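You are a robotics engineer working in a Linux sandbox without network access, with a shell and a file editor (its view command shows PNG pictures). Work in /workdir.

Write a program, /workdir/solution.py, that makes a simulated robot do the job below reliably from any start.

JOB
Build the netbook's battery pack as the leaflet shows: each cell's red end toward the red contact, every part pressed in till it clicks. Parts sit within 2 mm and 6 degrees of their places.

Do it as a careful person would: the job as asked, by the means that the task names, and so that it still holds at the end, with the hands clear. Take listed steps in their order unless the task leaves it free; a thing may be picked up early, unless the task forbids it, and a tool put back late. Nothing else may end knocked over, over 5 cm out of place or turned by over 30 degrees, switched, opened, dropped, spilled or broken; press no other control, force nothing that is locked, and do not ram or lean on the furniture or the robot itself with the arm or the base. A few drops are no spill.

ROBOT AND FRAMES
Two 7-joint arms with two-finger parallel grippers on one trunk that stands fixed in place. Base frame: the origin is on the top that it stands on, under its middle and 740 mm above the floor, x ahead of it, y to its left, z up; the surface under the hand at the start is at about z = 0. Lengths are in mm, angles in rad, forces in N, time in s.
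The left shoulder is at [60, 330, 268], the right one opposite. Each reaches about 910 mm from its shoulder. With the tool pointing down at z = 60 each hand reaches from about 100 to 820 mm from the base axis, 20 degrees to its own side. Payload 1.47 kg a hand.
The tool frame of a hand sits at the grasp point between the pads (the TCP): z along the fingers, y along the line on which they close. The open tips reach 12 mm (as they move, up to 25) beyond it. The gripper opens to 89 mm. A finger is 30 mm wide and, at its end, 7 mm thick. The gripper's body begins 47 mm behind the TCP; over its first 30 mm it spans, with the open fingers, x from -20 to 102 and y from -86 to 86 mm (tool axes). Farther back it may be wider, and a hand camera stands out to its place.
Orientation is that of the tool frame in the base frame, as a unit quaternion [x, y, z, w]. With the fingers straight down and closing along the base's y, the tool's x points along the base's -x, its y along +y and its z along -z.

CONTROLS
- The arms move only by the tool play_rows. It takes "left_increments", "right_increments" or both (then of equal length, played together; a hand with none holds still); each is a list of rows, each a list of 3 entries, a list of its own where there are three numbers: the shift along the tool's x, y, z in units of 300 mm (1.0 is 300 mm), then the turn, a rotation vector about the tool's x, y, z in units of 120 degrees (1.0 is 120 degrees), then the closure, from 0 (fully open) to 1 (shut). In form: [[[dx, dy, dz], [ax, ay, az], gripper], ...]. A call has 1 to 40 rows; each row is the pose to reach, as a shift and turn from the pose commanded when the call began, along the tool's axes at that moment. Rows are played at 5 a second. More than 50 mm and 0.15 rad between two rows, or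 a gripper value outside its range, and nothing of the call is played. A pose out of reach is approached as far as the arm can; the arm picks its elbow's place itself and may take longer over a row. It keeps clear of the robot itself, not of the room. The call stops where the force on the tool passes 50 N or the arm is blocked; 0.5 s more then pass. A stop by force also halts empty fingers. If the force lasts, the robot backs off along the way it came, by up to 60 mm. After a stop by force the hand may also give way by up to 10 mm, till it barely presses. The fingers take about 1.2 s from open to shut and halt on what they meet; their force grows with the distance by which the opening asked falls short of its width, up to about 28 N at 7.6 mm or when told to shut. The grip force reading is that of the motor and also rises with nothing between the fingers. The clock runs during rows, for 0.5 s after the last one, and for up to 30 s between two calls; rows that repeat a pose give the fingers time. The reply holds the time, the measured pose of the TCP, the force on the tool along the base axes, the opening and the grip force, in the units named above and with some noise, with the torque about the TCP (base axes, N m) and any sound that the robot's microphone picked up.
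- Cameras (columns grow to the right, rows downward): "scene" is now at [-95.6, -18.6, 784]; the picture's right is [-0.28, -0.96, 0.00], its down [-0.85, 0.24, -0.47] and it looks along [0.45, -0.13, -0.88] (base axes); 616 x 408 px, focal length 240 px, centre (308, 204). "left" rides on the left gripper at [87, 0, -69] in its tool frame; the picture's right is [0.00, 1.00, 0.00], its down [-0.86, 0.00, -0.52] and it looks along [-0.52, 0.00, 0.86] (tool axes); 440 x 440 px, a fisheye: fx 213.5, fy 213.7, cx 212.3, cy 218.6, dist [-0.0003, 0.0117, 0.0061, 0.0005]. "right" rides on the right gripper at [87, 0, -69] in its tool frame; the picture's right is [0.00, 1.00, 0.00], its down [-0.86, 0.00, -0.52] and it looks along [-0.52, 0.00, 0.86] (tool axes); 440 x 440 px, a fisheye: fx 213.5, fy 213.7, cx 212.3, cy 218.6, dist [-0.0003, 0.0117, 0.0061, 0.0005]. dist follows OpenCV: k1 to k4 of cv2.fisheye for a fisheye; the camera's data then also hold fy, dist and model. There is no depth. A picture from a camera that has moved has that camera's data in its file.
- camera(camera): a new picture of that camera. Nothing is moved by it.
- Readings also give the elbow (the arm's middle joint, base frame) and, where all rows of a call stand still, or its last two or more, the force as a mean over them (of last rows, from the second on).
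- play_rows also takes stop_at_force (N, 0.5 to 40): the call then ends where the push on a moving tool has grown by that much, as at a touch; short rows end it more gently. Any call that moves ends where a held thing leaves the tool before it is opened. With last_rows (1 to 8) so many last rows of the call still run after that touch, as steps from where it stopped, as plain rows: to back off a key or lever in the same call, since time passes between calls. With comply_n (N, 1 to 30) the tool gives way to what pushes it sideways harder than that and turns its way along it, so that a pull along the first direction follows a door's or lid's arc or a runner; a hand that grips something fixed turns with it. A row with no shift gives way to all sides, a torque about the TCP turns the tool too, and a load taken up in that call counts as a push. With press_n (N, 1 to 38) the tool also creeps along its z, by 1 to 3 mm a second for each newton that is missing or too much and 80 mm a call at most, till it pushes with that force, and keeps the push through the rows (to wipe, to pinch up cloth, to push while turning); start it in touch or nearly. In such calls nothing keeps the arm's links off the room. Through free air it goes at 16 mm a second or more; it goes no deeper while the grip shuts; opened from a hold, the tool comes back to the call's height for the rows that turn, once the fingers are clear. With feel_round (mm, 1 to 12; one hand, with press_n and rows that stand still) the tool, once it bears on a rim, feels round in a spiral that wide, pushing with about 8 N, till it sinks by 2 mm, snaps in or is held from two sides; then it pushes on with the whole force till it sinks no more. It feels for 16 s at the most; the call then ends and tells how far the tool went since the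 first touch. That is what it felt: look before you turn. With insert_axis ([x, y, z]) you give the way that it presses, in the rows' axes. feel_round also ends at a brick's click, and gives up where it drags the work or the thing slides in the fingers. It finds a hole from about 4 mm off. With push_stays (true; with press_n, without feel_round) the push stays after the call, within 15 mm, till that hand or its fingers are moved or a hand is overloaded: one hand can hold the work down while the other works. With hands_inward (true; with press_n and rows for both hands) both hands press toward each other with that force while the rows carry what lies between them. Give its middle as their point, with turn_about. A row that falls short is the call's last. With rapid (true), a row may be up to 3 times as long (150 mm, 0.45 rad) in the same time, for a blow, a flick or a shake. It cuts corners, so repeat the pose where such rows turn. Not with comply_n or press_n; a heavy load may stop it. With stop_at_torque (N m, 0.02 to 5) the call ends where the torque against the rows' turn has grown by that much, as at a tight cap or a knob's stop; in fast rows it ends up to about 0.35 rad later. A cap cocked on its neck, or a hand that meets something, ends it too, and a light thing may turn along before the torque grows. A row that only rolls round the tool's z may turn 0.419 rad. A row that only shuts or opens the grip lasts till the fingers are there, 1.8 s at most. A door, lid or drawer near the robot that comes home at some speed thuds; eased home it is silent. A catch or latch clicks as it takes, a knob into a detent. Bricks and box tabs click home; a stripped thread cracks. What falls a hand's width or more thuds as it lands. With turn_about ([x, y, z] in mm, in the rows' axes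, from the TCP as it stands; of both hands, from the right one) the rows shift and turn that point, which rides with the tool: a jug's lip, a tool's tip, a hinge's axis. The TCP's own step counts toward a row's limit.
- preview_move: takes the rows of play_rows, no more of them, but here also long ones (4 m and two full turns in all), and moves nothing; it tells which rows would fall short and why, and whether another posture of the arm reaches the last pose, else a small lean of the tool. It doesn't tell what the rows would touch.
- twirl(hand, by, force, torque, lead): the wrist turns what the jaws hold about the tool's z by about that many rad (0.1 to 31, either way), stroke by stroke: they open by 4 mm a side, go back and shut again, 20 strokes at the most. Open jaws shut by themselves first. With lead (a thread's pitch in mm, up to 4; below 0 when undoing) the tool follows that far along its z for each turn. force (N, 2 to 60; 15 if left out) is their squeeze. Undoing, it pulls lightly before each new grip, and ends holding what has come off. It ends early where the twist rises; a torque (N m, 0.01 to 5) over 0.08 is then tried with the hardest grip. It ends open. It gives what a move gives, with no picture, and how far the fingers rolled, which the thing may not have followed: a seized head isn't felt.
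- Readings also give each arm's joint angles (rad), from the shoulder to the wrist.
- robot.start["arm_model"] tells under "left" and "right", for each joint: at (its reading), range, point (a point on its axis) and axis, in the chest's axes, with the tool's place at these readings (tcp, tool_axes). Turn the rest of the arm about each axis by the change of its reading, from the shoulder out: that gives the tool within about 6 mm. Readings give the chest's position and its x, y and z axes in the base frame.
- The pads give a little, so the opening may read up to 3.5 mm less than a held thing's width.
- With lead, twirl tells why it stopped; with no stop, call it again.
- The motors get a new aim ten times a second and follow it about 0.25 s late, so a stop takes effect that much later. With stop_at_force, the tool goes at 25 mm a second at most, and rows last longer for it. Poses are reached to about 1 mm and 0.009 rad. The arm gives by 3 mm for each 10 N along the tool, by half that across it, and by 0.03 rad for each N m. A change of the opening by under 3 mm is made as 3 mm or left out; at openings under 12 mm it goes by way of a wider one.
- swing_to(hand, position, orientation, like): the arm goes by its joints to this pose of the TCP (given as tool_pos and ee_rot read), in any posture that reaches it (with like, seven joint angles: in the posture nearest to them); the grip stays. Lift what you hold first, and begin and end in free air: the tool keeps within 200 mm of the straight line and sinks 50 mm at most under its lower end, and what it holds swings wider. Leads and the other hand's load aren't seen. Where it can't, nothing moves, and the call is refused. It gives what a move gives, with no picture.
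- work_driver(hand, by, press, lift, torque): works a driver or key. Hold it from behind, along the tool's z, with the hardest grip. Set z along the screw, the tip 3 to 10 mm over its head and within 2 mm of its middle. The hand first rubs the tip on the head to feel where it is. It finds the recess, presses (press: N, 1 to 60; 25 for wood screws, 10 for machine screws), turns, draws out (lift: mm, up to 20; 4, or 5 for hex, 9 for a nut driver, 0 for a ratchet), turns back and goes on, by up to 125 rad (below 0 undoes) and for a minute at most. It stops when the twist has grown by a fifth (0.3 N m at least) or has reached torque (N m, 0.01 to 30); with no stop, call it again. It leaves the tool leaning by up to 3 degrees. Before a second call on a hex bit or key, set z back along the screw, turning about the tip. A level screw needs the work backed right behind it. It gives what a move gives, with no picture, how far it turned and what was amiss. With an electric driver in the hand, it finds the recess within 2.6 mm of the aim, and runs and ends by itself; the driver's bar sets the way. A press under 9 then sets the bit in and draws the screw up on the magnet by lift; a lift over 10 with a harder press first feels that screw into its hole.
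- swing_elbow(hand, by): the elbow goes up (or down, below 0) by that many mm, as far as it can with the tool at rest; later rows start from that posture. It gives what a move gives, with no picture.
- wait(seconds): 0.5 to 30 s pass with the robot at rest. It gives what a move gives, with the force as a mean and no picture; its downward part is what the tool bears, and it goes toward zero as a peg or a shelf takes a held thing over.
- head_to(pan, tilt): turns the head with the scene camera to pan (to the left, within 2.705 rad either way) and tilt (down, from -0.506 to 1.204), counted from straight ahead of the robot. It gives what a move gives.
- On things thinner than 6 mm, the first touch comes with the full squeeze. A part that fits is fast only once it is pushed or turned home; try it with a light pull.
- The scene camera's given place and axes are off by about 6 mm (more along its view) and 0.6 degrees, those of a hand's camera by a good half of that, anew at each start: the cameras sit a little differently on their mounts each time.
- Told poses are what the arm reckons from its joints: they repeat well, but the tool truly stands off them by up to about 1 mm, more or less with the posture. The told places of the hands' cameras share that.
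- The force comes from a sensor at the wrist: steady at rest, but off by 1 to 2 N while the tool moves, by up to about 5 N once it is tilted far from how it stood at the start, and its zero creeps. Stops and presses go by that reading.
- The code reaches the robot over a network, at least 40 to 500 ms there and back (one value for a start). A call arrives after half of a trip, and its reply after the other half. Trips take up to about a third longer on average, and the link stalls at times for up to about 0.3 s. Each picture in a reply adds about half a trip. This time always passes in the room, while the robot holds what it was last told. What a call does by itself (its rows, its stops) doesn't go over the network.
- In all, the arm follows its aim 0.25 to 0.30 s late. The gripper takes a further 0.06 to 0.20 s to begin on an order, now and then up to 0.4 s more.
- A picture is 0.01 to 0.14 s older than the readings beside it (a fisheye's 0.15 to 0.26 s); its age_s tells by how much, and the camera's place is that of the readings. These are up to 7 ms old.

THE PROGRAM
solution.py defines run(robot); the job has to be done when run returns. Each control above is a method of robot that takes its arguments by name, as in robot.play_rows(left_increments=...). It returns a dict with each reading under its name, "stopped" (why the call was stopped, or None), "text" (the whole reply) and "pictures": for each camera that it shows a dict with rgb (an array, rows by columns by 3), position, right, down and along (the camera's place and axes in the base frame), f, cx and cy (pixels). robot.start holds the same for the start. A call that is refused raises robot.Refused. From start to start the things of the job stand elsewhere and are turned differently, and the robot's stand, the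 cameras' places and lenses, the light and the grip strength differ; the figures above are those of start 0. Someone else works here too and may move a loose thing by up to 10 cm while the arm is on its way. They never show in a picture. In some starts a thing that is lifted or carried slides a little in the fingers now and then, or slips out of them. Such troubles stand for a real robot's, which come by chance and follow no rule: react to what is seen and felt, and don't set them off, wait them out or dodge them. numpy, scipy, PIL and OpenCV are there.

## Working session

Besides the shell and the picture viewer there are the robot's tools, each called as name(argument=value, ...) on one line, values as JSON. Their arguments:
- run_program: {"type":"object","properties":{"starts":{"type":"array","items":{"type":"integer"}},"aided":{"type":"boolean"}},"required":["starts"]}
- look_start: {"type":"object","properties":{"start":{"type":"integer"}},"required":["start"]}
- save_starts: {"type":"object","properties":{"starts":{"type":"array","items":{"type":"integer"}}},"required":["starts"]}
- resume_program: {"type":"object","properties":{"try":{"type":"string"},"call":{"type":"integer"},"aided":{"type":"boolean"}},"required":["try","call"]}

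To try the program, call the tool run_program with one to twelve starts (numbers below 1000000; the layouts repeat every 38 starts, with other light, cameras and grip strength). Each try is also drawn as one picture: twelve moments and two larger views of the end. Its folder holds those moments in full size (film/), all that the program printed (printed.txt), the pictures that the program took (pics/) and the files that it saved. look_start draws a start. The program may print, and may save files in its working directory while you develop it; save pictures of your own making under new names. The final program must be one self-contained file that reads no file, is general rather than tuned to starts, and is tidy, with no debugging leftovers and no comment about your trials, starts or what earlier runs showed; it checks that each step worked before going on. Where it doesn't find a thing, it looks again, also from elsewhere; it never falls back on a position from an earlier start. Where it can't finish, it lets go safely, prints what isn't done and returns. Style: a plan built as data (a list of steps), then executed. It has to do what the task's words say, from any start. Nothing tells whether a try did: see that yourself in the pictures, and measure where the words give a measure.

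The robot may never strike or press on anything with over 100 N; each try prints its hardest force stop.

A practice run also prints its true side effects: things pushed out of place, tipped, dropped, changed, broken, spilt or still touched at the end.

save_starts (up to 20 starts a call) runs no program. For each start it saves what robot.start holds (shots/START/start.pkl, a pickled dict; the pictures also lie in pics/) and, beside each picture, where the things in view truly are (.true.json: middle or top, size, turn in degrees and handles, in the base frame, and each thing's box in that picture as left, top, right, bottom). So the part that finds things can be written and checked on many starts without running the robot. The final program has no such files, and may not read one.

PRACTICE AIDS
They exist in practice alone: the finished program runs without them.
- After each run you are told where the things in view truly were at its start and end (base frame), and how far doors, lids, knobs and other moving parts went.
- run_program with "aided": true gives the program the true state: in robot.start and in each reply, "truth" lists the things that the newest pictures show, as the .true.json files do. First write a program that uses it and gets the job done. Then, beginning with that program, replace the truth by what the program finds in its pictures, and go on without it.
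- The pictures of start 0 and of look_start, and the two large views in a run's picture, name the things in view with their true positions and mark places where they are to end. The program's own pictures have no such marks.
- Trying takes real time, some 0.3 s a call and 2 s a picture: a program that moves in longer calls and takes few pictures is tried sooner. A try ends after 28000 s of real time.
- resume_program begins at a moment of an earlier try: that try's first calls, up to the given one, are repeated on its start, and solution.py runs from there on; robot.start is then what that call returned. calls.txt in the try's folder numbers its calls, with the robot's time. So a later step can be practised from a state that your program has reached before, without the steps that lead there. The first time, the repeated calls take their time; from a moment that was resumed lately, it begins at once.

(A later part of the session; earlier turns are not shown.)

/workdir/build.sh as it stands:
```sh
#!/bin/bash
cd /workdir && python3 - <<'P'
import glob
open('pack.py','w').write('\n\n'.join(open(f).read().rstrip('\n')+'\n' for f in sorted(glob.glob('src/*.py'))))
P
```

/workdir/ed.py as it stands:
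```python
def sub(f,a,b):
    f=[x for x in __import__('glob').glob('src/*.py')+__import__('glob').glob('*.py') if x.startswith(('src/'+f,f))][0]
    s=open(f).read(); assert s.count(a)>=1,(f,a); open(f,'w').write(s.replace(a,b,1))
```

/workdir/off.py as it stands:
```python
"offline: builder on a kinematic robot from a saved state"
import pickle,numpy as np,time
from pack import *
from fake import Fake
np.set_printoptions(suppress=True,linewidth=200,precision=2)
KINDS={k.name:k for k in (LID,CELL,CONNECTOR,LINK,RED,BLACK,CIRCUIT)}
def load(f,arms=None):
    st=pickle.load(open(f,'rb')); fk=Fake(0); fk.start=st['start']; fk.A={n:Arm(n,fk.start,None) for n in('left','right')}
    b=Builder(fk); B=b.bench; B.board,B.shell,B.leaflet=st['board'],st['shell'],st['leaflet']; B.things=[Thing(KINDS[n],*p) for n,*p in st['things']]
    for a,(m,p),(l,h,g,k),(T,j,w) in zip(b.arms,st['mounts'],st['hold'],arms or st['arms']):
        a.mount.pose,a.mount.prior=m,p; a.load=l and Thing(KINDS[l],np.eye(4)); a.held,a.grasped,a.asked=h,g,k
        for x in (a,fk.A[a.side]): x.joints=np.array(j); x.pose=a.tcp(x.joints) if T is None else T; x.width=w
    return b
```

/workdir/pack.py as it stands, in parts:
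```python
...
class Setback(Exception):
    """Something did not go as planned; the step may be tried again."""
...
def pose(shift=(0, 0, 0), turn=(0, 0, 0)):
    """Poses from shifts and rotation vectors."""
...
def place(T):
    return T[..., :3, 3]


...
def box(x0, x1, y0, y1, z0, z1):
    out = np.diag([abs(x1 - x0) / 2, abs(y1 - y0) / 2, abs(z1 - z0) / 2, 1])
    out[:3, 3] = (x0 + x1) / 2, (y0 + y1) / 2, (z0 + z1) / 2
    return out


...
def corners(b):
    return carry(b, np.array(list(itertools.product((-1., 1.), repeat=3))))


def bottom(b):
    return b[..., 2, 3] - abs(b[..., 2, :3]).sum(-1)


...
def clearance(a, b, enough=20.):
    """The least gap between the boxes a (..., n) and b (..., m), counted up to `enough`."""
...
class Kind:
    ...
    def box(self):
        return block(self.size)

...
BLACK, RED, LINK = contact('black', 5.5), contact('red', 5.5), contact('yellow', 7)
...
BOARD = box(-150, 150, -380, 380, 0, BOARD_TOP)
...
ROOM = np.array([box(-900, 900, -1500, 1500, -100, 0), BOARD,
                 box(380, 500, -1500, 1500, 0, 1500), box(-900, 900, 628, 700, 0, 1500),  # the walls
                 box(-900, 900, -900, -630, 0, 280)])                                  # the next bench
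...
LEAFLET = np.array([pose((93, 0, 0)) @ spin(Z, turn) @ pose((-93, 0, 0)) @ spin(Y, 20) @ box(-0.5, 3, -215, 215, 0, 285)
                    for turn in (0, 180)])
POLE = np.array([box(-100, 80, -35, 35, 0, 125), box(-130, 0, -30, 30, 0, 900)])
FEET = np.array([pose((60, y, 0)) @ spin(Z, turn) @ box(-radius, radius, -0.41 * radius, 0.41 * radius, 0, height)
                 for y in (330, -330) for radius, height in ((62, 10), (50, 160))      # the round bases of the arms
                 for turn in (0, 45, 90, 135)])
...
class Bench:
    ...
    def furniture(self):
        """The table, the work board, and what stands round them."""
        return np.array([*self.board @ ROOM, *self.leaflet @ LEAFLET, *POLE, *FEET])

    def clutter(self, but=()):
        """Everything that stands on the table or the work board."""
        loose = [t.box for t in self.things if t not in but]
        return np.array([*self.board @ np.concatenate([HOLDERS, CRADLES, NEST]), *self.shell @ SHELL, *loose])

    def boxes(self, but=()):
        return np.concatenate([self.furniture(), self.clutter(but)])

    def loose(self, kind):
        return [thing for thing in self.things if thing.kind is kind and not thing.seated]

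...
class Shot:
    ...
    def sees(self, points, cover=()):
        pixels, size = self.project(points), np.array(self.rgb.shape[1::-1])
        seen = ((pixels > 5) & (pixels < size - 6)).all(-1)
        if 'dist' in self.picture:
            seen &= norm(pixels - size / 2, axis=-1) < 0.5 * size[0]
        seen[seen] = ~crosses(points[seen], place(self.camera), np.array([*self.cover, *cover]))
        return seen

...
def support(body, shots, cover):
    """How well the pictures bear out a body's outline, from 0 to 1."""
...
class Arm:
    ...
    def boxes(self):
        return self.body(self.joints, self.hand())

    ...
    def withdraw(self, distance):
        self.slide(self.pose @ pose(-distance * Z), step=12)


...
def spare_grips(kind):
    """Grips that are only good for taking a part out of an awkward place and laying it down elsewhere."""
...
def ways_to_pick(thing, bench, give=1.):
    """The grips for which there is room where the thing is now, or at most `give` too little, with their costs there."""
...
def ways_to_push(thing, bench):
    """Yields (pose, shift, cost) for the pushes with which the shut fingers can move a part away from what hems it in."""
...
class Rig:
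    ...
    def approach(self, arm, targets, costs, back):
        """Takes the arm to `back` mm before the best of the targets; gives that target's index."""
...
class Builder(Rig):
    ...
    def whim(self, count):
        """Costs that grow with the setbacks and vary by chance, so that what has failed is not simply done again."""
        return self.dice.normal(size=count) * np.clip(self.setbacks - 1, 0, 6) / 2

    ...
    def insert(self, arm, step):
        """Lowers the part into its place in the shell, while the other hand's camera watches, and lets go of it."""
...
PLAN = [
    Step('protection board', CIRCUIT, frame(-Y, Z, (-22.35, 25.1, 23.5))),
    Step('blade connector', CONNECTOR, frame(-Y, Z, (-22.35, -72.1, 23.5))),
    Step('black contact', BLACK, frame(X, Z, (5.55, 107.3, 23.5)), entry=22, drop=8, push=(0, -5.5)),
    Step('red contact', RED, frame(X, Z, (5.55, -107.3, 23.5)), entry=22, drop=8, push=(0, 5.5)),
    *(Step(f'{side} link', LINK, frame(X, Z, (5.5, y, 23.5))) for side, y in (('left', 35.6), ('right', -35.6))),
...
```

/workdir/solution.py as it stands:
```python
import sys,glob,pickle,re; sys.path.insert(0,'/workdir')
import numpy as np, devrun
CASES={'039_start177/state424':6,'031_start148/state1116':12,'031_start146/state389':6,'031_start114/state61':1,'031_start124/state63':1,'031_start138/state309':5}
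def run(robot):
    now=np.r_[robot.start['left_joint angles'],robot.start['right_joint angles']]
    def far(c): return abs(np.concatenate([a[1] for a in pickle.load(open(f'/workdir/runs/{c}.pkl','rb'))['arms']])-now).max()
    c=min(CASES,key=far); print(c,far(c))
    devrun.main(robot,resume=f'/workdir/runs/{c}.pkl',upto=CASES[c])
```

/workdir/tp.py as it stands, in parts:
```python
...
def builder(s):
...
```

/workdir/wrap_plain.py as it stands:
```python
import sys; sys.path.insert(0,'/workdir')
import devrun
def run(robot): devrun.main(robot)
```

View /tmp/a.png

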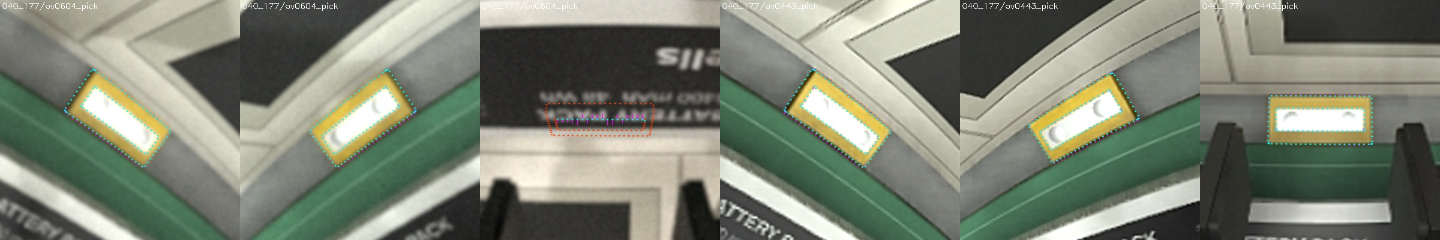

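```bash
cd /workdir && cat > /tmp/e.py <<'P'
import sys; sys.path.insert(0,'/workdir')
from ed import sub
sub('20',"box(-0.5, 3, -215, 215, 0, 285)","box(-3, 3, -215, 215, 0, 285)")
sub('20','''    def furniture(self):
        """The table, the work board, and what stands round them."""
        return np.array([*self.board @ ROOM, *self.leaflet @ LEAFLET, *POLE, *FEET])''',
'''    def furniture(self, brush=0.):
        """The table, the work board, and what stands round them; the leaflet is set back by `brush`."""
        return np.array([*self.board @ ROOM, *self.leaflet @ pose(brush * X) @ LEAFLET, *POLE, *FEET])''')
sub('20','''    def boxes(self, but=()):
        return np.concatenate([self.furniture(), self.clutter(but)])''','''    def boxes(self, but=(), brush=0.):
        return np.concatenate([self.furniture(brush), self.clutter(but)])''')
sub('45','''def ways_to_pick(thing, bench, give=1.):
    """The grips for which there is room where the thing is now, or at most `give` too little, with their costs there."""
    kind, around, ways = thing.kind, bench.boxes([thing]), []''','''def ways_to_pick(thing, bench):
    """The grips for which there is room where the thing is now, with their costs there."""
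    kind, around, ways = thing.kind, bench.boxes([thing], BRUSH), []''')
sub('45',"(beside > -give) & (under > -(1 + give) / 2)","(beside > -1) & (under > -1)")
sub('45',"""@dataclass(eq=False)
class Grip:""","""BRUSH = 6.      # how much nearer to the leaflet than the arms the fingers may come: they may just touch it


@dataclass(eq=False)
class Grip:""")
sub('45',"shifts = np.linspace(-1, 1, 7) * (min(breadth / 4, 25) if breadth > 20 else 12)","shifts = np.linspace(-1, 1, 7) * min(breadth / 4, 25) if breadth > 20 else range(-14, 15, 2)")
sub('45',"around, floor = bench.boxes([thing]), bottom(thing.box)","around, floor = bench.boxes([thing], BRUSH), bottom(thing.box)")
sub('60','''    def ways(self, thing):
        """The ways to pick up a loose part; with more setbacks, tighter ones are tried."""
        return ways_to_pick(thing, self.bench, np.clip(self.setbacks / 2, 1, 4))

''','')
sub('60',"ways = self.ways(thing)\n","ways = ways_to_pick(thing, self.bench)\n")
sub('60',"min([way.cost for way in self.ways(thing)]","min([way.cost for way in ways_to_pick(thing, bench)]")
sub('60',"ways = self.ways(thing)\n","ways = ways_to_pick(thing, bench)\n")
sub('70',"not builder.ways(thing)","not ways_to_pick(thing, bench)")
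sub('60',"""        if support(guess, [last], cover) < min(0.2, support(guess, shots, cover) - 0.4):
""","""        in_view = last.sees(corners(thing.box), [*cover, bench.board @ pose(-3 * Z) @ BOARD]).mean() > 0.3
        if in_view and support(guess, [last], cover) < min(0.2, support(guess, shots, cover) - 0.4):
""")
sub('devrun',"    if upto: del PLAN[upto:]\n","    G.left=len(PLAN)-(upto or 99)\n")
sub('devrun',"    G.b=builder; L('=====',","    if len(steps)<=G.left: raise Enough\n    G.b=builder; L('=====',")
sub('devrun',"class G: ","class Enough(Exception): pass\nN_PLAN=len(PLAN)\nclass G: ")
sub('devrun',"step=len(PLAN)-len(steps)","step=N_PLAN-len(steps)")
sub('devrun',"    except Exception: traceback","    except Enough: pass\n    except Exception: traceback")
P
python3 /tmp/e.py && ./build.sh && export OMP_NUM_THREADS=1 OPENBLAS_NUM_THREADS=1 && cat > /tmp/d3.py <<'P'
import sys; sys.path.insert(0,'/workdir')
from off import *
b=load('runs/039_start177/state424.pkl'); B=b.bench; t=B.loose(LINK)[0]; A=B.boxes([t]); t0=time.time()
W=ways_to_pick(t,B); print(time.time()-t0,len(W),len(spare_grips(LINK)),len(list(ways_to_push(t,B))))
for g in sorted(W,key=lambda g:g.cost)[:16:2]:
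    H=t.pose@g.boxes(); print([round(float(clearance(H,A[i:j],4)),1) for i,j in ((0,1),(1,2),(5,7))],g.width,g.gap,round(g.cost,1),(t.pose@g.tool)[:3,2].round(2),place(t.pose@g.tool))
P
python3 /tmp/d3.py
```

```text
5.885952711105347 18 2944 0
[0.5, -0.9, -5.3] 41.0 5 9.4 [ 0.5  -0.   -0.87] [446.74  39.54  28.91]
[0.5, -0.9, -5.3] 41.0 3 10.0 [ 0.5  -0.   -0.87] [446.74  39.54  28.91]
[0.5, -0.9, -5.3] 41.0 1.5 10.5 [ 0.5  -0.   -0.87] [446.74  39.54  28.91]
[0.5, -0.4, -3.8] 41.0 5 14.4 [ 0.71 -0.   -0.71] [444.74  39.54  28.17]
[0.5, -0.0, -6.2] 41.0 5 14.8 [ 0.5  -0.   -0.87] [447.74  39.54  28.91]
[0.5, 1.0, -5.6] 41.0 3 15.4 [ 0.71 -0.   -0.71] [446.74  39.54  28.17]
[0.5, -0.0, -6.2] 41.0 3 15.5 [ 0.5  -0.   -0.87] [447.74  39.54  28.91]
[0.5, 1.0, -5.6] 41.0 1.5 15.9 [ 0.71 -0.   -0.71] [446.74  39.54  28.17]
```

```bash
cd /workdir && cat > /tmp/e.py <<'P'
import sys; sys.path.insert(0,'/workdir')
from ed import sub
sub('45',"+ 2 * np.maximum(-beside, 0) + 2 * np.maximum(-under, 0)","+ 7 * np.maximum(-np.minimum(beside, under), 0)")
P
python3 /tmp/e.py && ./build.sh && export OMP_NUM_THREADS=1 OPENBLAS_NUM_THREADS=1 && echo "t0=time.time(); ways_to_pick(t,B); print(time.time()-t0)" >> /tmp/d3.py && python3 /tmp/d3.py | tail -5
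```

```text
[0.5, 1.0, -5.6] 41.0 1.5 15.9 [ 0.71 -0.   -0.71] [446.74  39.54  28.17]
[0.5, -0.4, -3.8] 41.0 3 17.4 [ 0.71 -0.   -0.71] [444.74  39.54  28.17]
[0.5, -0.0, -6.2] 41.0 5 17.8 [ 0.5  -0.   -0.87] [447.74  39.54  28.91]
[0.5, -0.0, -6.2] 41.0 3 18.5 [ 0.5  -0.   -0.87] [447.74  39.54  28.91]
0.20771193504333496
```

resume_program(try="039_start177", call=424, aided=true)

```text
start 177: the program ran to its end; ended at 1508 s after 384 calls; force stops 0; side effects: none; picture: runs/041_start177/film.png
truly, at the start (base frame, mm): black contact middle [435.0, 197.0, 15.0], turned -12.0 degrees; link contact middle [365.0, 225.0, 25.0], turned -90.0 degrees; link contact middle [326.0, 264.0, 15.0], turned -165.0 degrees; red contact middle [279.0, 352.0, 15.0], turned -83.0 degrees; lithium cell middle [399.0, -154.0, 21.0], turned -179.0 degrees; lithium cell middle [414.0, -318.0, 21.0], turned -70.0 degrees; lithium cell middle [404.0, -212.0, 21.0], turned 48.0 degrees; lithium cell middle [315.0, -358.0, 21.0], turned 44.0 degrees; lithium cell middle [189.0, -215.0, 21.0], turned -33.0 degrees; lithium cell middle [227.0, -356.0, 21.0], turned 96.0 degrees; protection board middle [373.0, 367.0, 15.0], turned -1.0 degrees; blade connector middle [207.0, 179.0, 15.0], turned 149.0 degrees; battery lid middle [390.0, 5.0, 19.0], turned -90.0 degrees; battery leaflet middle [556.0, 74.0, 133.0], turned -90.0 degrees; battery shell middle [280.0, 5.0, 23.0], turned -90.0 degrees; green work board middle [290.0, 5.0, 10.0], turned -90.0 degrees
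truly, at the end (base frame, mm): black contact middle [285.0, 112.0, 24.0], turned 89.0 degrees; link contact middle [285.0, 41.0, 24.0], turned -90.0 degrees; link contact middle [285.0, -31.0, 24.0], turned -90.0 degrees; red contact middle [285.0, -102.0, 24.0], turned -90.0 degrees; lithium cell middle [399.0, -154.0, 21.0], turned -179.0 degrees; lithium cell middle [414.0, -318.0, 21.0], turned -70.0 degrees; lithium cell middle [404.0, -212.0, 21.0], turned 48.0 degrees; lithium cell middle [315.0, -358.0, 21.0], turned 44.0 degrees; lithium cell middle [189.0, -215.0, 21.0], turned -33.0 degrees; lithium cell middle [227.0, -356.0, 21.0], turned 96.0 degrees; protection board middle [257.0, 30.0, 24.0], turned -90.0 degrees; blade connector middle [257.0, -67.0, 24.0], turned 90.0 degrees; battery lid middle [390.0, 5.0, 19.0], turned -90.0 degrees; battery shell middle [280.0, 5.0, 23.0], turned -90.0 degrees; green work board middle [290.0, 5.0, 10.0], turned -90.0 degrees; battery leaflet middle [560.0, 73.0, 133.0], turned -90.0 degrees
039_start177/state424 0.0
right link: the fingers met something beside the yellow contact
right link: the fingers met something beside the yellow contact
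right link: the fingers met something beside the yellow contact
right link: the fingers met something beside the yellow contact
right link: the fingers cannot get at the yellow contact
right link: the fingers met something beside the yellow contact
right link: the fingers met something beside the yellow contact
right link: the fingers met something beside the yellow contact
right link: the fingers met something beside the yellow contact
right link: the fingers cannot get at the yellow contact
right link: the fingers met something beside the yellow contact
right link: the fingers met something beside the yellow contact
right link: the fingers met something beside the yellow contact
right link: pressed in
```

```bash
cd /workdir; grep -E "close_on l|close_on r|feel 4|find yellow" runs/041_start177/log.txt | sed -E 's/ x\[.*z\[/ z[/; s/d\[.*feel//; s/stopped.*//; s/err.*//; s/^#[0-9]+ [0-9]+s +//' | head -40 | cut -c1-100 | paste - - - | cut -c1-230
```

```text
find yellow contact 0.63 [449.7, 39.6, 3.0] z[1.0, -0.0, 0.0] 	close_on left w41.0 gap5 cost13.2 tool [0.0, 26.2, -3.1] z[0.0, -0.87, 0.5]	rows l n3  4 -> [440.6, 39.1, 39.5] F[0.3, 0.1, 0.9] w50.8 
find yellow contact 0.57 [450.0, 40.1, 2.9] z[1.0, -0.0, 0.0] 	close_on left w41.0 gap5 cost11.8 tool [0.0, 26.2, -3.1] z[0.0, -0.87, 0.5]	rows l n3  4 -> [445.0, 41.0, 33.8] F[1.1, 0.6, 0.1] w50.8 
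find yellow contact 0.59 [450.1, 40.3, 3.0] z[1.0, -0.0, -0.0] 	close_on right w41.0 gap1.5 cost12.8 tool [0.0, 26.2, -3.1] z[0.0, -0.87, 0.5]	rows r n4  4 -> [440.4, 41.1, 40.6] F[0.1, -0.2, 0.3] w43.5 
find yellow contact 0.39 [450.7, 40.3, 2.5] z[1.0, -0.01, 0.0] 	find yellow contact 0.58 [450.0, 40.6, 3.2] z[1.0, -0.0, -0.0] 	close_on right w41.0 gap5 cost10.9 tool [0.0, 26.2, -3.1] z[0.0, -0.87, 0.5]
rows r n3  4 -> [440.7, 41.2, 39.8] F[0.1, -0.5, 0.7] w50.5 	find yellow contact 0.57 [449.6, 39.6, 3.2] z[1.0, -0.0, -0.0] 	find yellow contact 0.59 [449.7, 39.6, 3.0] z[1.0, 0.0, 0.0] 
close_on left w41.0 gap5 cost13.5 tool [0.0, 26.2, -3.1] z[0.0, -0.87, 0.5]	rows l n3  4 -> [443.7, 39.2, 36.4] F[1.6, -0.6, 0.6] w50.8 	find yellow contact 0.58 [450.1, 40.4, 3.2] z[1.0, 0.0, -0.0] 
close_on right w41.0 gap1.5 cost11.5 tool [0.0, 26.2, -3.1] z[0.0, -0.87, 0.5]	rows r n4  4 -> [440.9, 41.0, 40.3] F[0.3, -0.1, 0.3] w43.5 	find yellow contact 0.45 [451.2, 40.5, 2.5] z[1.0, 0.04, 0.0] 
find yellow contact 0.57 [450.6, 40.4, 2.7] z[1.0, -0.0, 0.0] 	close_on right w41.0 gap3 cost10.9 tool [0.0, 26.2, -3.1] z[0.0, -0.87, 0.5]	rows r n4  4 -> [440.5, 40.8, 40.3] F[0.1, -0.5, 0.1] w46.4 
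find yellow contact 0.58 [449.6, 39.7, 3.1] z[1.0, 0.0, -0.0] 	close_on left w41.0 gap5 cost13.0 tool [0.0, 26.2, -3.1] z[0.0, -0.87, 0.5]	rows l n3  4 -> [441.5, 40.1, 39.1] F[0.6, 0.3, 0.3] w50.8 
find yellow contact 0.55 [449.6, 39.8, 3.3] z[1.0, -0.01, 0.0] 	find yellow contact 0.60 [450.1, 40.6, 3.1] z[1.0, 0.0, 0.0] 	close_on right w41.0 gap5 cost10.5 tool [0.0, 26.2, -3.1] z[0.0, -0.87, 0.5]
rows r n3  4 -> [441.1, 41.3, 39.5] F[-0.1, -0.5, 0.9] w50.5 	find yellow contact 0.39 [451.4, 39.6, 2.6] z[1.0, 0.03, 0.0] 	find yellow contact 0.58 [450.2, 40.5, 3.2] z[1.0, 0.0, -0.0] 
close_on right w41.0 gap1.5 cost10.7 tool [0.0, 26.2, -3.1] z[0.0, -0.87, 0.5]	rows r n4  4 -> [442.5, 40.5, 38.5] F[0.8, -0.9, 0.1] w43.5 	find yellow contact 0.53 [449.4, 39.8, 3.3] z[1.0, -0.01, 0.0] 
close_on left w41.0 gap1.5 cost15.5 tool [0.0, 25.5, -3.1] z[0.0, -0.71, 0.71]	rows l n3  4 -> [444.4, 40.0, 29.6] F[0.9, 0.1, -0.4] w44.1 	find yellow contact 0.63 [449.8, 39.8, 3.2] z[1.0, -0.0, 0.0] 
close_on left w41.0 gap5 cost14.5 tool [0.0, 25.5, -3.1] z[0.0, -0.71, 0.71]		
```

```bash
cd /workdir && cat > /tmp/e.py <<'P'
import sys; sys.path.insert(0,'/workdir')
from ed import sub
sub('60',"""        costs = np.array([way.cost for way in ways]) + self.whim(len(ways))
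        arm.grip(ways[costs.argmin()].width + 10)
        grip = ways[self.approach(arm, thing.pose @ [way.tool for way in ways], 2 * costs, 40)]
""","""        targets = thing.pose @ [way.tool for way in ways]
        costs = np.array([way.cost for way in ways]) + self.whim(len(ways))
        for failed in self.failed_grips:
            costs += 2.5 * (norm(place(targets - failed), axis=1) < 2) * (targets[:, :3, 2] @ failed[:3, 2] > 0.99)
        arm.grip(ways[costs.argmin()].width + 10)
        grip = ways[self.approach(arm, targets, 2 * costs, 40)]
""")
sub('60',"""        arm.withdraw(35)
        raise Setback('the fingers '""","""        self.failed_grips += (target,)
        arm.withdraw(35)
        raise Setback('the fingers '""")
sub('60',"""    setbacks = 0    # with the part in question
""","""    setbacks = 0        # with the part in question
    failed_grips = ()   # the tool's poses at which the fingers got no hold
""")
P
python3 /tmp/e.py && ./build.sh && python3 -c "import pack" && cp wrap_plain.py solution.py
```

```text
(no output)
```

run_program(starts=[178,179,180,181,182,183,184,185,186,188,189], aided=true)

```text
start 178: the program ran to its end; ended at 1136 s after 735 calls; force stops 0; side effects: none; picture: runs/042_start178/film.png
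truly, at the start (base frame, mm): black contact middle [361.0, 152.0, 15.0], turned -3.0 degrees; link contact middle [474.0, 154.0, 15.0], turned 29.0 degrees; link contact middle [506.0, 207.0, 3.0], turned 178.0 degrees; red contact middle [469.0, 264.0, 15.0], turned -115.0 degrees; lithium cell middle [454.0, -189.0, 21.0], turned 16.0 degrees; lithium cell middle [494.0, -395.0, 20.0], turned -165.0 degrees; lithium cell middle [373.0, -257.0, 21.0], turned 71.0 degrees; lithium cell middle [376.0, -502.0, 9.0], turned 179.0 degrees; lithium cell middle [235.0, -73.0, 21.0], turned 26.0 degrees; lithium cell middle [210.0, -172.0, 21.0], turned -135.0 degrees; protection board middle [322.0, 308.0, 15.0], turned 172.0 degrees; blade connector middle [200.0, 233.0, 15.0], turned 15.0 degrees; battery lid middle [443.0, -18.0, 19.0], turned 91.0 degrees; battery leaflet middle [609.0, -104.0, 133.0], turned -89.0 degrees; battery shell middle [330.0, -45.0, 23.0], turned -90.0 degrees; green work board middle [340.0, -45.0, 10.0], turned -90.0 degrees
truly, at the end (base frame, mm): black contact middle [335.0, 62.0, 24.0], turned -90.0 degrees; link contact middle [336.0, -81.0, 24.0], turned 90.0 degrees; link contact middle [335.0, -9.0, 24.0], turned 90.0 degrees; red contact middle [336.0, -152.0, 24.0], turned 90.0 degrees; lithium cell middle [347.0, -45.0, 23.0], turned -90.0 degrees; lithium cell middle [324.0, -45.0, 23.0], turned -90.0 degrees; lithium cell middle [325.0, -117.0, 23.0], turned -90.0 degrees; lithium cell middle [346.0, 26.0, 23.0], turned -90.0 degrees; lithium cell middle [324.0, 26.0, 23.0], turned -90.0 degrees; lithium cell middle [347.0, -117.0, 23.0], turned -90.0 degrees; battery lid middle [330.0, -45.0, 29.0], turned -90.0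 degrees
protection board: pressed in
blade connector: pressed in
black contact: the black contact leaves the other hand no room
black contact: pressed in
red contact: pressed in
left link: pressed in
right link: pressed in
left back cell: pressed in
middle back cell: pressed in
right back cell: pressed in
left front cell: pressed in
middle front cell: pressed in
right front cell: pressed in
lid: pressed in

start 179: the program ran to its end; ended at 1328 s after 840 calls; force stops 0; side effects: none; picture: runs/042_start179/film.png
truly, at the start (base frame, mm): black contact middle [381.0, 143.0, 15.0], turned -70.0 degrees; link contact middle [415.0, 175.0, 25.0], turned -90.0 degrees; link contact middle [369.0, 238.0, 15.0], turned -85.0 degrees; red contact middle [486.0, 313.0, 15.0], turned -27.0 degrees; lithium cell middle [402.0, -212.0, 21.0], turned 81.0 degrees; lithium cell middle [391.0, -347.0, 21.0], turned 119.0 degrees; lithium cell middle [500.0, -224.0, 9.0], turned 90.0 degrees; lithium cell middle [323.0, -396.0, 21.0], turned 111.0 degrees; lithium cell middle [216.0, -66.0, 21.0], turned -30.0 degrees; lithium cell middle [225.0, -172.0, 21.0], turned -91.0 degrees; protection board middle [398.0, 307.0, 15.0], turned -17.0 degrees; blade connector middle [194.0, 164.0, 15.0], turned 127.0 degrees; battery lid middle [440.0, -45.0, 19.0], turned -90.0 degrees; battery leaflet middle [603.0, -86.0, 133.0], turned -90.0 degrees; battery shell middle [330.0, -45.0, 23.0], turned -90.0 degrees; green work board middle [340.0, -45.0, 10.0], turned -90.0 degrees
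truly, at the end (base frame, mm): black contact middle [336.0, 62.0, 24.0], turned -90.0 degrees; link contact middle [336.0, -9.0, 24.0], turned 89.0 degrees; link contact middle [336.0, -81.0, 24.0], turned 89.0 degrees; red contact middle [336.0, -152.0, 24.0], turned 90.0 degrees; lithium cell middle [325.0, -45.0, 23.0], turned -90.0 degrees; lithium cell middle [325.0, 26.0, 23.0], turned -90.0 degrees; lithium cell middle [325.0, -117.0, 23.0], turned -90.0 degrees; lithium cell middle [347.0, -45.0, 23.0], turned -90.0 degrees; lithium cell middle [347.0, -117.0, 23.0], turned -90.0 degrees; lithium cell middle [347.0, 26.0, 23.0], turned -90.0 degrees; battery lid middle [330.0, -45.0, 29.0], turned -90.0 degrees
protection board: pressed in
blade connector: pressed in
black contact: the black contact leaves the other hand no room
black contact: pressed in
red contact: pressed in
left link: pressed in
right link: pressed in
left back cell: pressed in
middle back cell: pressed in
right back cell: pressed in
left front cell: pressed in
middle front cell: pressed in
right front cell: the cell did not click
right front cell: pressed in
lid: pressed in

start 180: the program ran to its end; ended at 1119 s after 679 calls; force stops 1, the hardest at 50 N; side effects: none; picture: runs/042_start180/film.png
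truly, at the start (base frame, mm): black contact middle [389.0, -49.0, 15.0], turned 8.0 degrees; link contact middle [302.0, 118.0, 15.0], turned -122.0 degrees; link contact middle [364.0, 225.0, 15.0], turned 86.0 degrees; red contact middle [335.0, 331.0, 15.0], turned 72.0 degrees; lithium cell middle [424.0, -240.0, 26.0], turned -90.0 degrees; lithium cell middle [485.0, -292.0, 21.0], turned 179.0 degrees; lithium cell middle [382.0, -206.0, 21.0], turned 86.0 degrees; lithium cell middle [461.0, -415.0, 21.0], turned 127.0 degrees; lithium cell middle [194.0, -225.0, 21.0], turned 103.0 degrees; lithium cell middle [274.0, -345.0, 26.0], turned -90.0 degrees; protection board middle [325.0, 200.0, 25.0], turned -90.0 degrees; blade connector middle [220.0, -53.0, 15.0], turned 68.0 degrees; battery lid middle [440.0, -45.0, 19.0], turned -90.0 degrees; battery leaflet middle [611.0, -39.0, 133.0], turned -89.0 degrees; battery shell middle [330.0, -45.0, 23.0], turned -90.0 degrees; green work board middle [340.0, -45.0, 10.0], turned -90.0 degrees
truly, at the end (base frame, mm): black contact middle [336.0, 62.0, 24.0], turned -90.0 degrees; link contact middle [336.0, -10.0, 24.0], turned -90.0 degrees; link contact middle [336.0, -81.0, 24.0], turned 89.0 degrees; red contact middle [336.0, -153.0, 24.0], turned 90.0 degrees; lithium cell middle [325.0, -45.0, 23.0], turned -89.0 degrees; lithium cell middle [347.0, -45.0, 23.0], turned -90.0 degrees; lithium cell middle [325.0, -117.0, 23.0], turned -90.0 degrees; lithium cell middle [347.0, -117.0, 23.0], turned -90.0 degrees; lithium cell middle [325.0, 26.0, 23.0], turned -90.0 degrees; lithium cell middle [347.0, 26.0, 23.0], turned -90.0 degrees; battery lid middle [331.0, -45.0, 29.0], turned -90.0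 degrees
protection board: pressed in
blade connector: pressed in
black contact: pressed in
red contact: pressed in
left link: pressed in
right link: pressed in
left back cell: pressed in
middle back cell: pressed in
right back cell: pressed in
left front cell: pressed in
middle front cell: pressed in
right front cell: pressed in
lid: pressed in

start 181: the program ran to its end; ended at 1166 s after 688 calls; force stops 0; side effects: none; picture: runs/042_start181/film.png
truly, at the start (base frame, mm): black contact middle [478.0, 265.0, 15.0], turned -42.0 degrees; link contact middle [424.0, 200.0, 15.0], turned -80.0 degrees; link contact middle [346.0, 380.0, 15.0], turned -76.0 degrees; red contact middle [395.0, 348.0, 15.0], turned 108.0 degrees; lithium cell middle [424.0, -140.0, 26.0], turned -90.0 degrees; lithium cell middle [323.0, -263.0, 21.0], turned 77.0 degrees; lithium cell middle [311.0, -132.0, 21.0], turned 127.0 degrees; lithium cell middle [485.0, -271.0, 21.0], turned 93.0 degrees; lithium cell middle [251.0, 159.0, 21.0], turned -52.0 degrees; lithium cell middle [155.0, -124.0, 9.0], turned -156.0 degrees; protection board middle [459.0, 388.0, 15.0], turned 103.0 degrees; blade connector middle [250.0, 235.0, 15.0], turned 82.0 degrees; battery lid middle [440.0, 55.0, 19.0], turned -90.0 degrees; battery shell middle [330.0, 55.0, 23.0], turned -90.0 degrees; battery leaflet middle [607.0, 31.0, 133.0], turned -90.0 degrees; green work board middle [340.0, 55.0, 10.0], turned -90.0 degrees
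truly, at the end (base frame, mm): battery lid middle [330.0, 55.0, 29.0], turned -90.0 degrees
protection board: pressed in
blade connector: pressed in
black contact: pressed in
red contact: pressed in
left link: pressed in
right link: pressed in
left back cell: pressed in
middle back cell: pressed in
right back cell: pressed in
left front cell: pressed in
middle front cell: pressed in
right front cell: pressed in
lid: pressed in

start 182: the program ran to its end; ended at 1308 s after 789 calls; force stops 0; side effects: none; picture: runs/042_start182/film.png
truly, at the start (base frame, mm): black contact middle [380.0, 99.0, 15.0], turned -56.0 degrees; link contact middle [462.0, 107.0, 15.0], turned -82.0 degrees; link contact middle [456.0, 296.0, 15.0], turned 90.0 degrees; red contact middle [333.0, 318.0, 15.0], turned 52.0 degrees; lithium cell middle [457.0, -253.0, 21.0], turned 63.0 degrees; lithium cell middle [469.0, -420.0, 21.0], turned 95.0 degrees; lithium cell middle [397.0, -223.0, 21.0], turned 107.0 degrees; lithium cell middle [296.0, -350.0, 21.0], turned 84.0 degrees; lithium cell middle [265.0, -106.0, 21.0], turned -97.0 degrees; lithium cell middle [164.0, -293.0, 9.0], turned -104.0 degrees; protection board middle [325.0, 200.0, 25.0], turned -90.0 degrees; blade connector middle [201.0, -62.0, 15.0], turned -55.0 degrees; battery lid middle [440.0, -45.0, 19.0], turned -90.0 degrees; battery leaflet middle [607.0, -40.0, 133.0], turned -89.0 degrees; battery shell middle [330.0, -45.0, 23.0], turned -90.0 degrees; green work board middle [340.0, -45.0, 10.0], turned -90.0 degrees
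truly, at the end (base frame, mm): black contact middle [335.0, 62.0, 24.0], turned 90.0 degrees; link contact middle [335.0, -81.0, 24.0], turned 90.0 degrees; link contact middle [335.0, -9.0, 24.0], turned 90.0 degrees; red contact middle [335.0, -152.0, 24.0], turned 90.0 degrees; lithium cell middle [346.0, -116.0, 23.0], turned -90.0 degrees; lithium cell middle [346.0, 27.0, 23.0], turned -90.0 degrees; lithium cell middle [324.0, 27.0, 23.0], turned -90.0 degrees; lithium cell middle [346.0, -45.0, 23.0], turned -90.0 degrees; lithium cell middle [324.0, -116.0, 23.0], turned -90.0 degrees; battery lid middle [330.0, -45.0, 29.0], turned -90.0 degrees
protection board: pressed in
blade connector: pressed in
black contact: pressed in
red contact: pressed in
left link: the yellow contact slipped out of the left hand
left link: pressed in
right link: pressed in
left back cell: the cell slipped out of the right hand
left back cell: pressed in
middle back cell: pressed in
right back cell: pressed in
left front cell: pressed in
middle front cell: the cell slipped out of the right hand
middle front cell: pressed in
right front cell: the fingers met something beside the cell
right front cell: the fingers met something beside the cell
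right front cell: pressed in
lid: pressed in

start 183: the program ran to its end; ended at 1224 s after 693 calls; force stops 0; side effects: none; picture: runs/042_start183/film.png
truly, at the start (base frame, mm): black contact middle [376.0, 253.0, 15.0], turned -74.0 degrees; link contact middle [328.0, 272.0, 15.0], turned 7.0 degrees; link contact middle [327.0, 324.0, 15.0], turned 166.0 degrees; red contact middle [312.0, 405.0, 15.0], turned 80.0 degrees; lithium cell middle [374.0, -140.0, 26.0], turned -90.0 degrees; lithium cell middle [394.0, -316.0, 21.0], turned -63.0 degrees; lithium cell middle [246.0, -76.0, 21.0], turned 164.0 degrees; lithium cell middle [260.0, -221.0, 21.0], turned 139.0 degrees; lithium cell middle [184.0, 201.0, 21.0], turned 107.0 degrees; lithium cell middle [147.0, -162.0, 21.0], turned 109.0 degrees; protection board middle [423.0, 352.0, 15.0], turned -87.0 degrees; blade connector middle [167.0, 120.0, 15.0], turned 78.0 degrees; battery lid middle [390.0, 55.0, 19.0], turned -90.0 degrees; battery leaflet middle [557.0, 59.0, 133.0], turned -90.0 degrees; battery shell middle [280.0, 55.0, 23.0], turned -90.0 degrees; green work board middle [290.0, 55.0, 10.0], turned -90.0 degrees
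truly, at the end (base frame, mm): battery lid middle [280.0, 55.0, 29.0], turned -90.0 degrees
protection board: pressed in
blade connector: pressed in
black contact: pressed in
red contact: pressed in
left link: pressed in
right link: pressed in
left back cell: pressed in
middle back cell: pressed in
right back cell: pressed in
left front cell: pressed in
middle front cell: pressed in
right front cell: pressed in
lid: pressed in

start 184: the program ran to its end; ended at 1211 s after 753 calls; force stops 0; side effects: none; picture: runs/042_start184/film.png
truly, at the start (base frame, mm): black contact middle [415.0, 125.0, 25.0], turned -90.0 degrees; link contact middle [342.0, 97.0, 15.0], turned -116.0 degrees; link contact middle [423.0, 331.0, 15.0], turned 65.0 degrees; red contact middle [487.0, 273.0, 15.0], turned -12.0 degrees; lithium cell middle [424.0, -240.0, 26.0], turned -90.0 degrees; lithium cell middle [472.0, -376.0, 21.0], turned 27.0 degrees; lithium cell middle [380.0, -182.0, 21.0], turned 179.0 degrees; lithium cell middle [313.0, -387.0, 21.0], turned 50.0 degrees; lithium cell middle [244.0, -138.0, 21.0], turned 37.0 degrees; lithium cell middle [216.0, -386.0, 21.0], turned -98.0 degrees; protection board middle [435.0, 207.0, 15.0], turned -169.0 degrees; blade connector middle [264.0, 252.0, 15.0], turned -174.0 degrees; battery lid middle [420.0, -41.0, 19.0], turned -82.0 degrees; battery leaflet middle [605.0, -45.0, 133.0], turned -90.0 degrees; battery shell middle [330.0, -45.0, 23.0], turned -90.0 degrees; green work board middle [340.0, -45.0, 10.0], turned -90.0 degrees
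truly, at the end (base frame, mm): link contact middle [336.0, -81.0, 24.0], turned -89.0 degrees; red contact middle [336.0, -152.0, 24.0], turned 90.0 degrees; lithium cell middle [325.0, -117.0, 23.0], turned -90.0 degrees; lithium cell middle [347.0, -117.0, 23.0], turned -90.0 degrees; lithium cell middle [325.0, -45.0, 23.0], turned -90.0 degrees; lithium cell middle [325.0, 26.0, 23.0], turned -90.0 degrees; protection board middle [308.0, -20.0, 24.0], turned -90.0 degrees; blade connector middle [308.0, -117.0, 24.0], turned -90.0 degrees; battery lid middle [330.0, -45.0, 29.0], turned -90.0 degrees
protection board: pressed in
blade connector: pressed in
black contact: pressed in
red contact: pressed in
left link: pressed in
right link: pressed in
left back cell: pressed in
middle back cell: pressed in
right back cell: pressed in
left front cell: pressed in
middle front cell: the cell slipped out of the right hand
middle front cell: pressed in
right front cell: pressed in
lid: pressed in

start 185: the program ran to its end; ended at 1300 s after 770 calls; force stops 0; side effects: none; picture: runs/042_start185/film.png
truly, at the start (base frame, mm): black contact middle [390.0, 103.0, 15.0], turned -133.0 degrees; link contact middle [468.0, 86.0, 15.0], turned 29.0 degrees; link contact middle [368.0, 229.0, 15.0], turned -61.0 degrees; red contact middle [468.0, 217.0, 15.0], turned -122.0 degrees; lithium cell middle [460.0, -308.0, 21.0], turned -112.0 degrees; lithium cell middle [449.0, -450.0, 21.0], turned -137.0 degrees; lithium cell middle [373.0, -272.0, 21.0], turned -89.0 degrees; lithium cell middle [289.0, -551.0, 9.0], turned 132.0 degrees; lithium cell middle [224.0, -179.0, 21.0], turned 166.0 degrees; lithium cell middle [198.0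, -288.0, 21.0], turned -149.0 degrees; protection board middle [400.0, 284.0, 15.0], turned 172.0 degrees; blade connector middle [181.0, 82.0, 12.0], turned -165.0 degrees; battery lid middle [440.0, -95.0, 19.0], turned -90.0 degrees; battery shell middle [330.0, -95.0, 23.0], turned -90.0 degrees; green work board middle [340.0, -95.0, 10.0], turned -90.0 degrees; battery leaflet middle [605.0, -95.0, 133.0], turned -90.0 degrees
truly, at the end (base frame, mm): black contact middle [336.0, 12.0, 24.0], turned -90.0 degrees; link contact middle [336.0, -59.0, 24.0], turned 90.0 degrees; link contact middle [336.0, -131.0, 24.0], turned 90.0 degrees; red contact middle [336.0, -202.0, 24.0], turned 90.0 degrees; lithium cell middle [347.0, -167.0, 23.0], turned -90.0 degrees; lithium cell middle [347.0, -24.0, 23.0], turned -90.0 degrees; lithium cell middle [347.0, -95.0, 23.0], turned -90.0 degrees; battery lid middle [330.0, -95.0, 29.0], turned -90.0 degrees
protection board: the protection board slipped out of the left hand
protection board: pressed in
blade connector: pressed in
black contact: pressed in
red contact: pressed in
left link: pressed in
right link: pressed in
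left back cell: pressed in
middle back cell: pressed in
right back cell: pressed in
left front cell: pressed in
middle front cell: pressed in
right front cell: the cell slipped out of the right hand
right front cell: pressed in
lid: pressed in

start 186: the program ran to its end; ended at 1361 s after 804 calls; force stops 0; side effects: none; picture: runs/042_start186/film.png
truly, at the start (base frame, mm): black contact middle [355.0, 82.0, 15.0], turned -166.0 degrees; link contact middle [394.0, 45.0, 15.0], turned 100.0 degrees; link contact middle [315.0, 265.0, 15.0], turned -93.0 degrees; red contact middle [296.0, 226.0, 15.0], turned -103.0 degrees; lithium cell middle [417.0, -221.0, 21.0], turned 0.0 degrees; lithium cell middle [481.0, -422.0, 21.0], turned 161.0 degrees; lithium cell middle [349.0, -290.0, 26.0], turned -90.0 degrees; lithium cell middle [316.0, -446.0, 21.0], turned 94.0 degrees; lithium cell middle [174.0, -154.0, 17.0], turned 166.0 degrees; lithium cell middle [158.0, -310.0, 9.0], turned 117.0 degrees; protection board middle [414.0, 291.0, 14.0], turned 88.0 degrees; blade connector middle [177.0, -22.0, 10.0], turned 156.0 degrees; battery lid middle [440.0, -95.0, 19.0], turned -90.0 degrees; battery leaflet middle [612.0, -64.0, 133.0], turned -91.0 degrees; battery shell middle [330.0, -95.0, 23.0], turned -90.0 degrees; green work board middle [340.0, -95.0, 10.0], turned -90.0 degrees
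truly, at the end (base frame, mm): black contact middle [336.0, 13.0, 24.0], turned 90.0 degrees; link contact middle [336.0, -130.0, 24.0], turned -89.0 degrees; link contact middle [336.0, -59.0, 24.0], turned -90.0 degrees; red contact middle [336.0, -202.0, 24.0], turned 90.0 degrees; lithium cell middle [325.0, -166.0, 23.0], turned -90.0 degrees; lithium cell middle [347.0, -95.0, 23.0], turned -90.0 degrees; lithium cell middle [347.0, -23.0, 23.0], turned -90.0 degrees; lithium cell middle [347.0, -166.0, 23.0], turned -90.0 degrees; lithium cell middle [325.0, -23.0, 23.0], turned -90.0 degrees; lithium cell middle [325.0, -95.0, 23.0], turned -90.0 degrees; battery lid middle [330.0, -95.0, 29.0], turned -90.0 degrees
protection board: pressed in
blade connector: pressed in
black contact: pressed in
red contact: pressed in
left link: pressed in
right link: pressed in
left back cell: pressed in
middle back cell: pressed in
right back cell: pressed in
left front cell: pressed in
middle front cell: the fingers met something beside the cell
middle front cell: pressed in
right front cell: pressed in
lid: pressed in

start 188: the program ran to its end; ended at 1065 s after 685 calls; force stops 0; side effects: none; picture: runs/042_start188/film.png
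truly, at the start (base frame, mm): black contact middle [470.0, 59.0, 15.0], turned -33.0 degrees; link contact middle [376.0, 31.0, 15.0], turned -3.0 degrees; link contact middle [363.0, 140.0, 15.0], turned 7.0 degrees; red contact middle [351.0, 300.0, 10.0], turned 90.0 degrees; lithium cell middle [424.0, -290.0, 26.0], turned -90.0 degrees; lithium cell middle [438.0, -455.0, 21.0], turned 70.0 degrees; lithium cell middle [382.0, -256.0, 21.0], turned -96.0 degrees; lithium cell middle [375.0, -394.0, 21.0], turned 99.0 degrees; lithium cell middle [195.0, -132.0, 21.0], turned -48.0 degrees; lithium cell middle [227.0, -368.0, 21.0], turned -147.0 degrees; protection board middle [452.0, 258.0, 15.0], turned 148.0 degrees; blade connector middle [253.0, 112.0, 15.0], turned -19.0 degrees; battery lid middle [440.0, -95.0, 19.0], turned -90.0 degrees; battery shell middle [330.0, -95.0, 23.0], turned -90.0 degrees; battery leaflet middle [604.0, -104.0, 133.0], turned -90.0 degrees; green work board middle [340.0, -95.0, 10.0], turned -90.0 degrees
truly, at the end (base frame, mm): black contact middle [336.0, 13.0, 24.0], turned 90.0 degrees; link contact middle [336.0, -130.0, 24.0], turned 89.0 degrees; link contact middle [336.0, -59.0, 24.0], turned -89.0 degrees; red contact middle [336.0, -202.0, 24.0], turned 90.0 degrees; lithium cell middle [347.0, -95.0, 23.0], turned -90.0 degrees; lithium cell middle [347.0, -23.0, 23.0], turned -90.0 degrees; lithium cell middle [325.0, -95.0, 23.0], turned -90.0 degrees; lithium cell middle [325.0, -166.0, 23.0], turned -90.0 degrees; lithium cell middle [325.0, -23.0, 23.0], turned -90.0 degrees; lithium cell middle [347.0, -166.0, 23.0], turned -90.0 degrees; battery lid middle [330.0, -95.0, 29.0], turned -90.0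 degrees
protection board: pressed in
blade connector: pressed in
black contact: pressed in
red contact: pressed in
left link: pressed in
right link: pressed in
left back cell: pressed in
middle back cell: pressed in
right back cell: pressed in
left front cell: pressed in
middle front cell: pressed in
right front cell: pressed in
lid: pressed in

start 189: the program ran to its end; ended at 1313 s after 675 calls; force stops 0; side effects: none; picture: runs/042_start189/film.png
truly, at the start (base frame, mm): black contact middle [312.0, 6.0, 15.0], turned 63.0 degrees; link contact middle [375.0, 70.0, 15.0], turned 164.0 degrees; link contact middle [471.0, 183.0, 15.0], turned -85.0 degrees; red contact middle [356.0, 223.0, 15.0], turned 87.0 degrees; lithium cell middle [424.0, -340.0, 26.0], turned -90.0 degrees; lithium cell middle [409.0, -521.0, 21.0], turned -15.0 degrees; lithium cell middle [349.0, -340.0, 26.0], turned -90.0 degrees; lithium cell middle [320.0, -487.0, 21.0], turned -111.0 degrees; lithium cell middle [161.0, -412.0, 15.0], turned 22.0 degrees; lithium cell middle [209.0, -339.0, 21.0], turned 59.0 degrees; protection board middle [492.0, 122.0, 15.0], turned 31.0 degrees; blade connector middle [223.0, -148.0, 15.0], turned 38.0 degrees; battery lid middle [440.0, -145.0, 19.0], turned -90.0 degrees; battery shell middle [330.0, -145.0, 23.0], turned -90.0 degrees; battery leaflet middle [605.0, -145.0, 133.0], turned -90.0 degrees; green work board middle [340.0, -145.0, 10.0], turned -90.0 degrees
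truly, at the end (base frame, mm): black contact middle [335.0, -38.0, 24.0], turned -90.0 degrees; link contact middle [336.0, -109.0, 24.0], turned 90.0 degrees; link contact middle [336.0, -181.0, 24.0], turned 90.0 degrees; red contact middle [336.0, -252.0, 24.0], turned -91.0 degrees; lithium cell middle [324.0, -145.0, 23.0], turned -90.0 degrees; lithium cell middle [347.0, -145.0, 23.0], turned -90.0 degrees; lithium cell middle [324.0, -73.0, 23.0], turned -90.0 degrees; lithium cell middle [347.0, -73.0, 23.0], turned -90.0 degrees; lithium cell middle [325.0, -216.0, 23.0], turned -90.0 degrees; lithium cell middle [347.0, -216.0, 23.0], turned -89.0 degrees; battery lid middle [330.0, -145.0, 29.0], turned -90.0 degrees; battery shell middle [330.0, -145.0, 23.0], turned -90.0 degrees
protection board: pressed in
blade connector: pressed in
black contact: pressed in
red contact: pressed in
left link: pressed in
right link: pressed in
left back cell: pressed in
middle back cell: pressed in
right back cell: pressed in
left front cell: pressed in
middle front cell: pressed in
right front cell: pressed in
lid: pressed in
```

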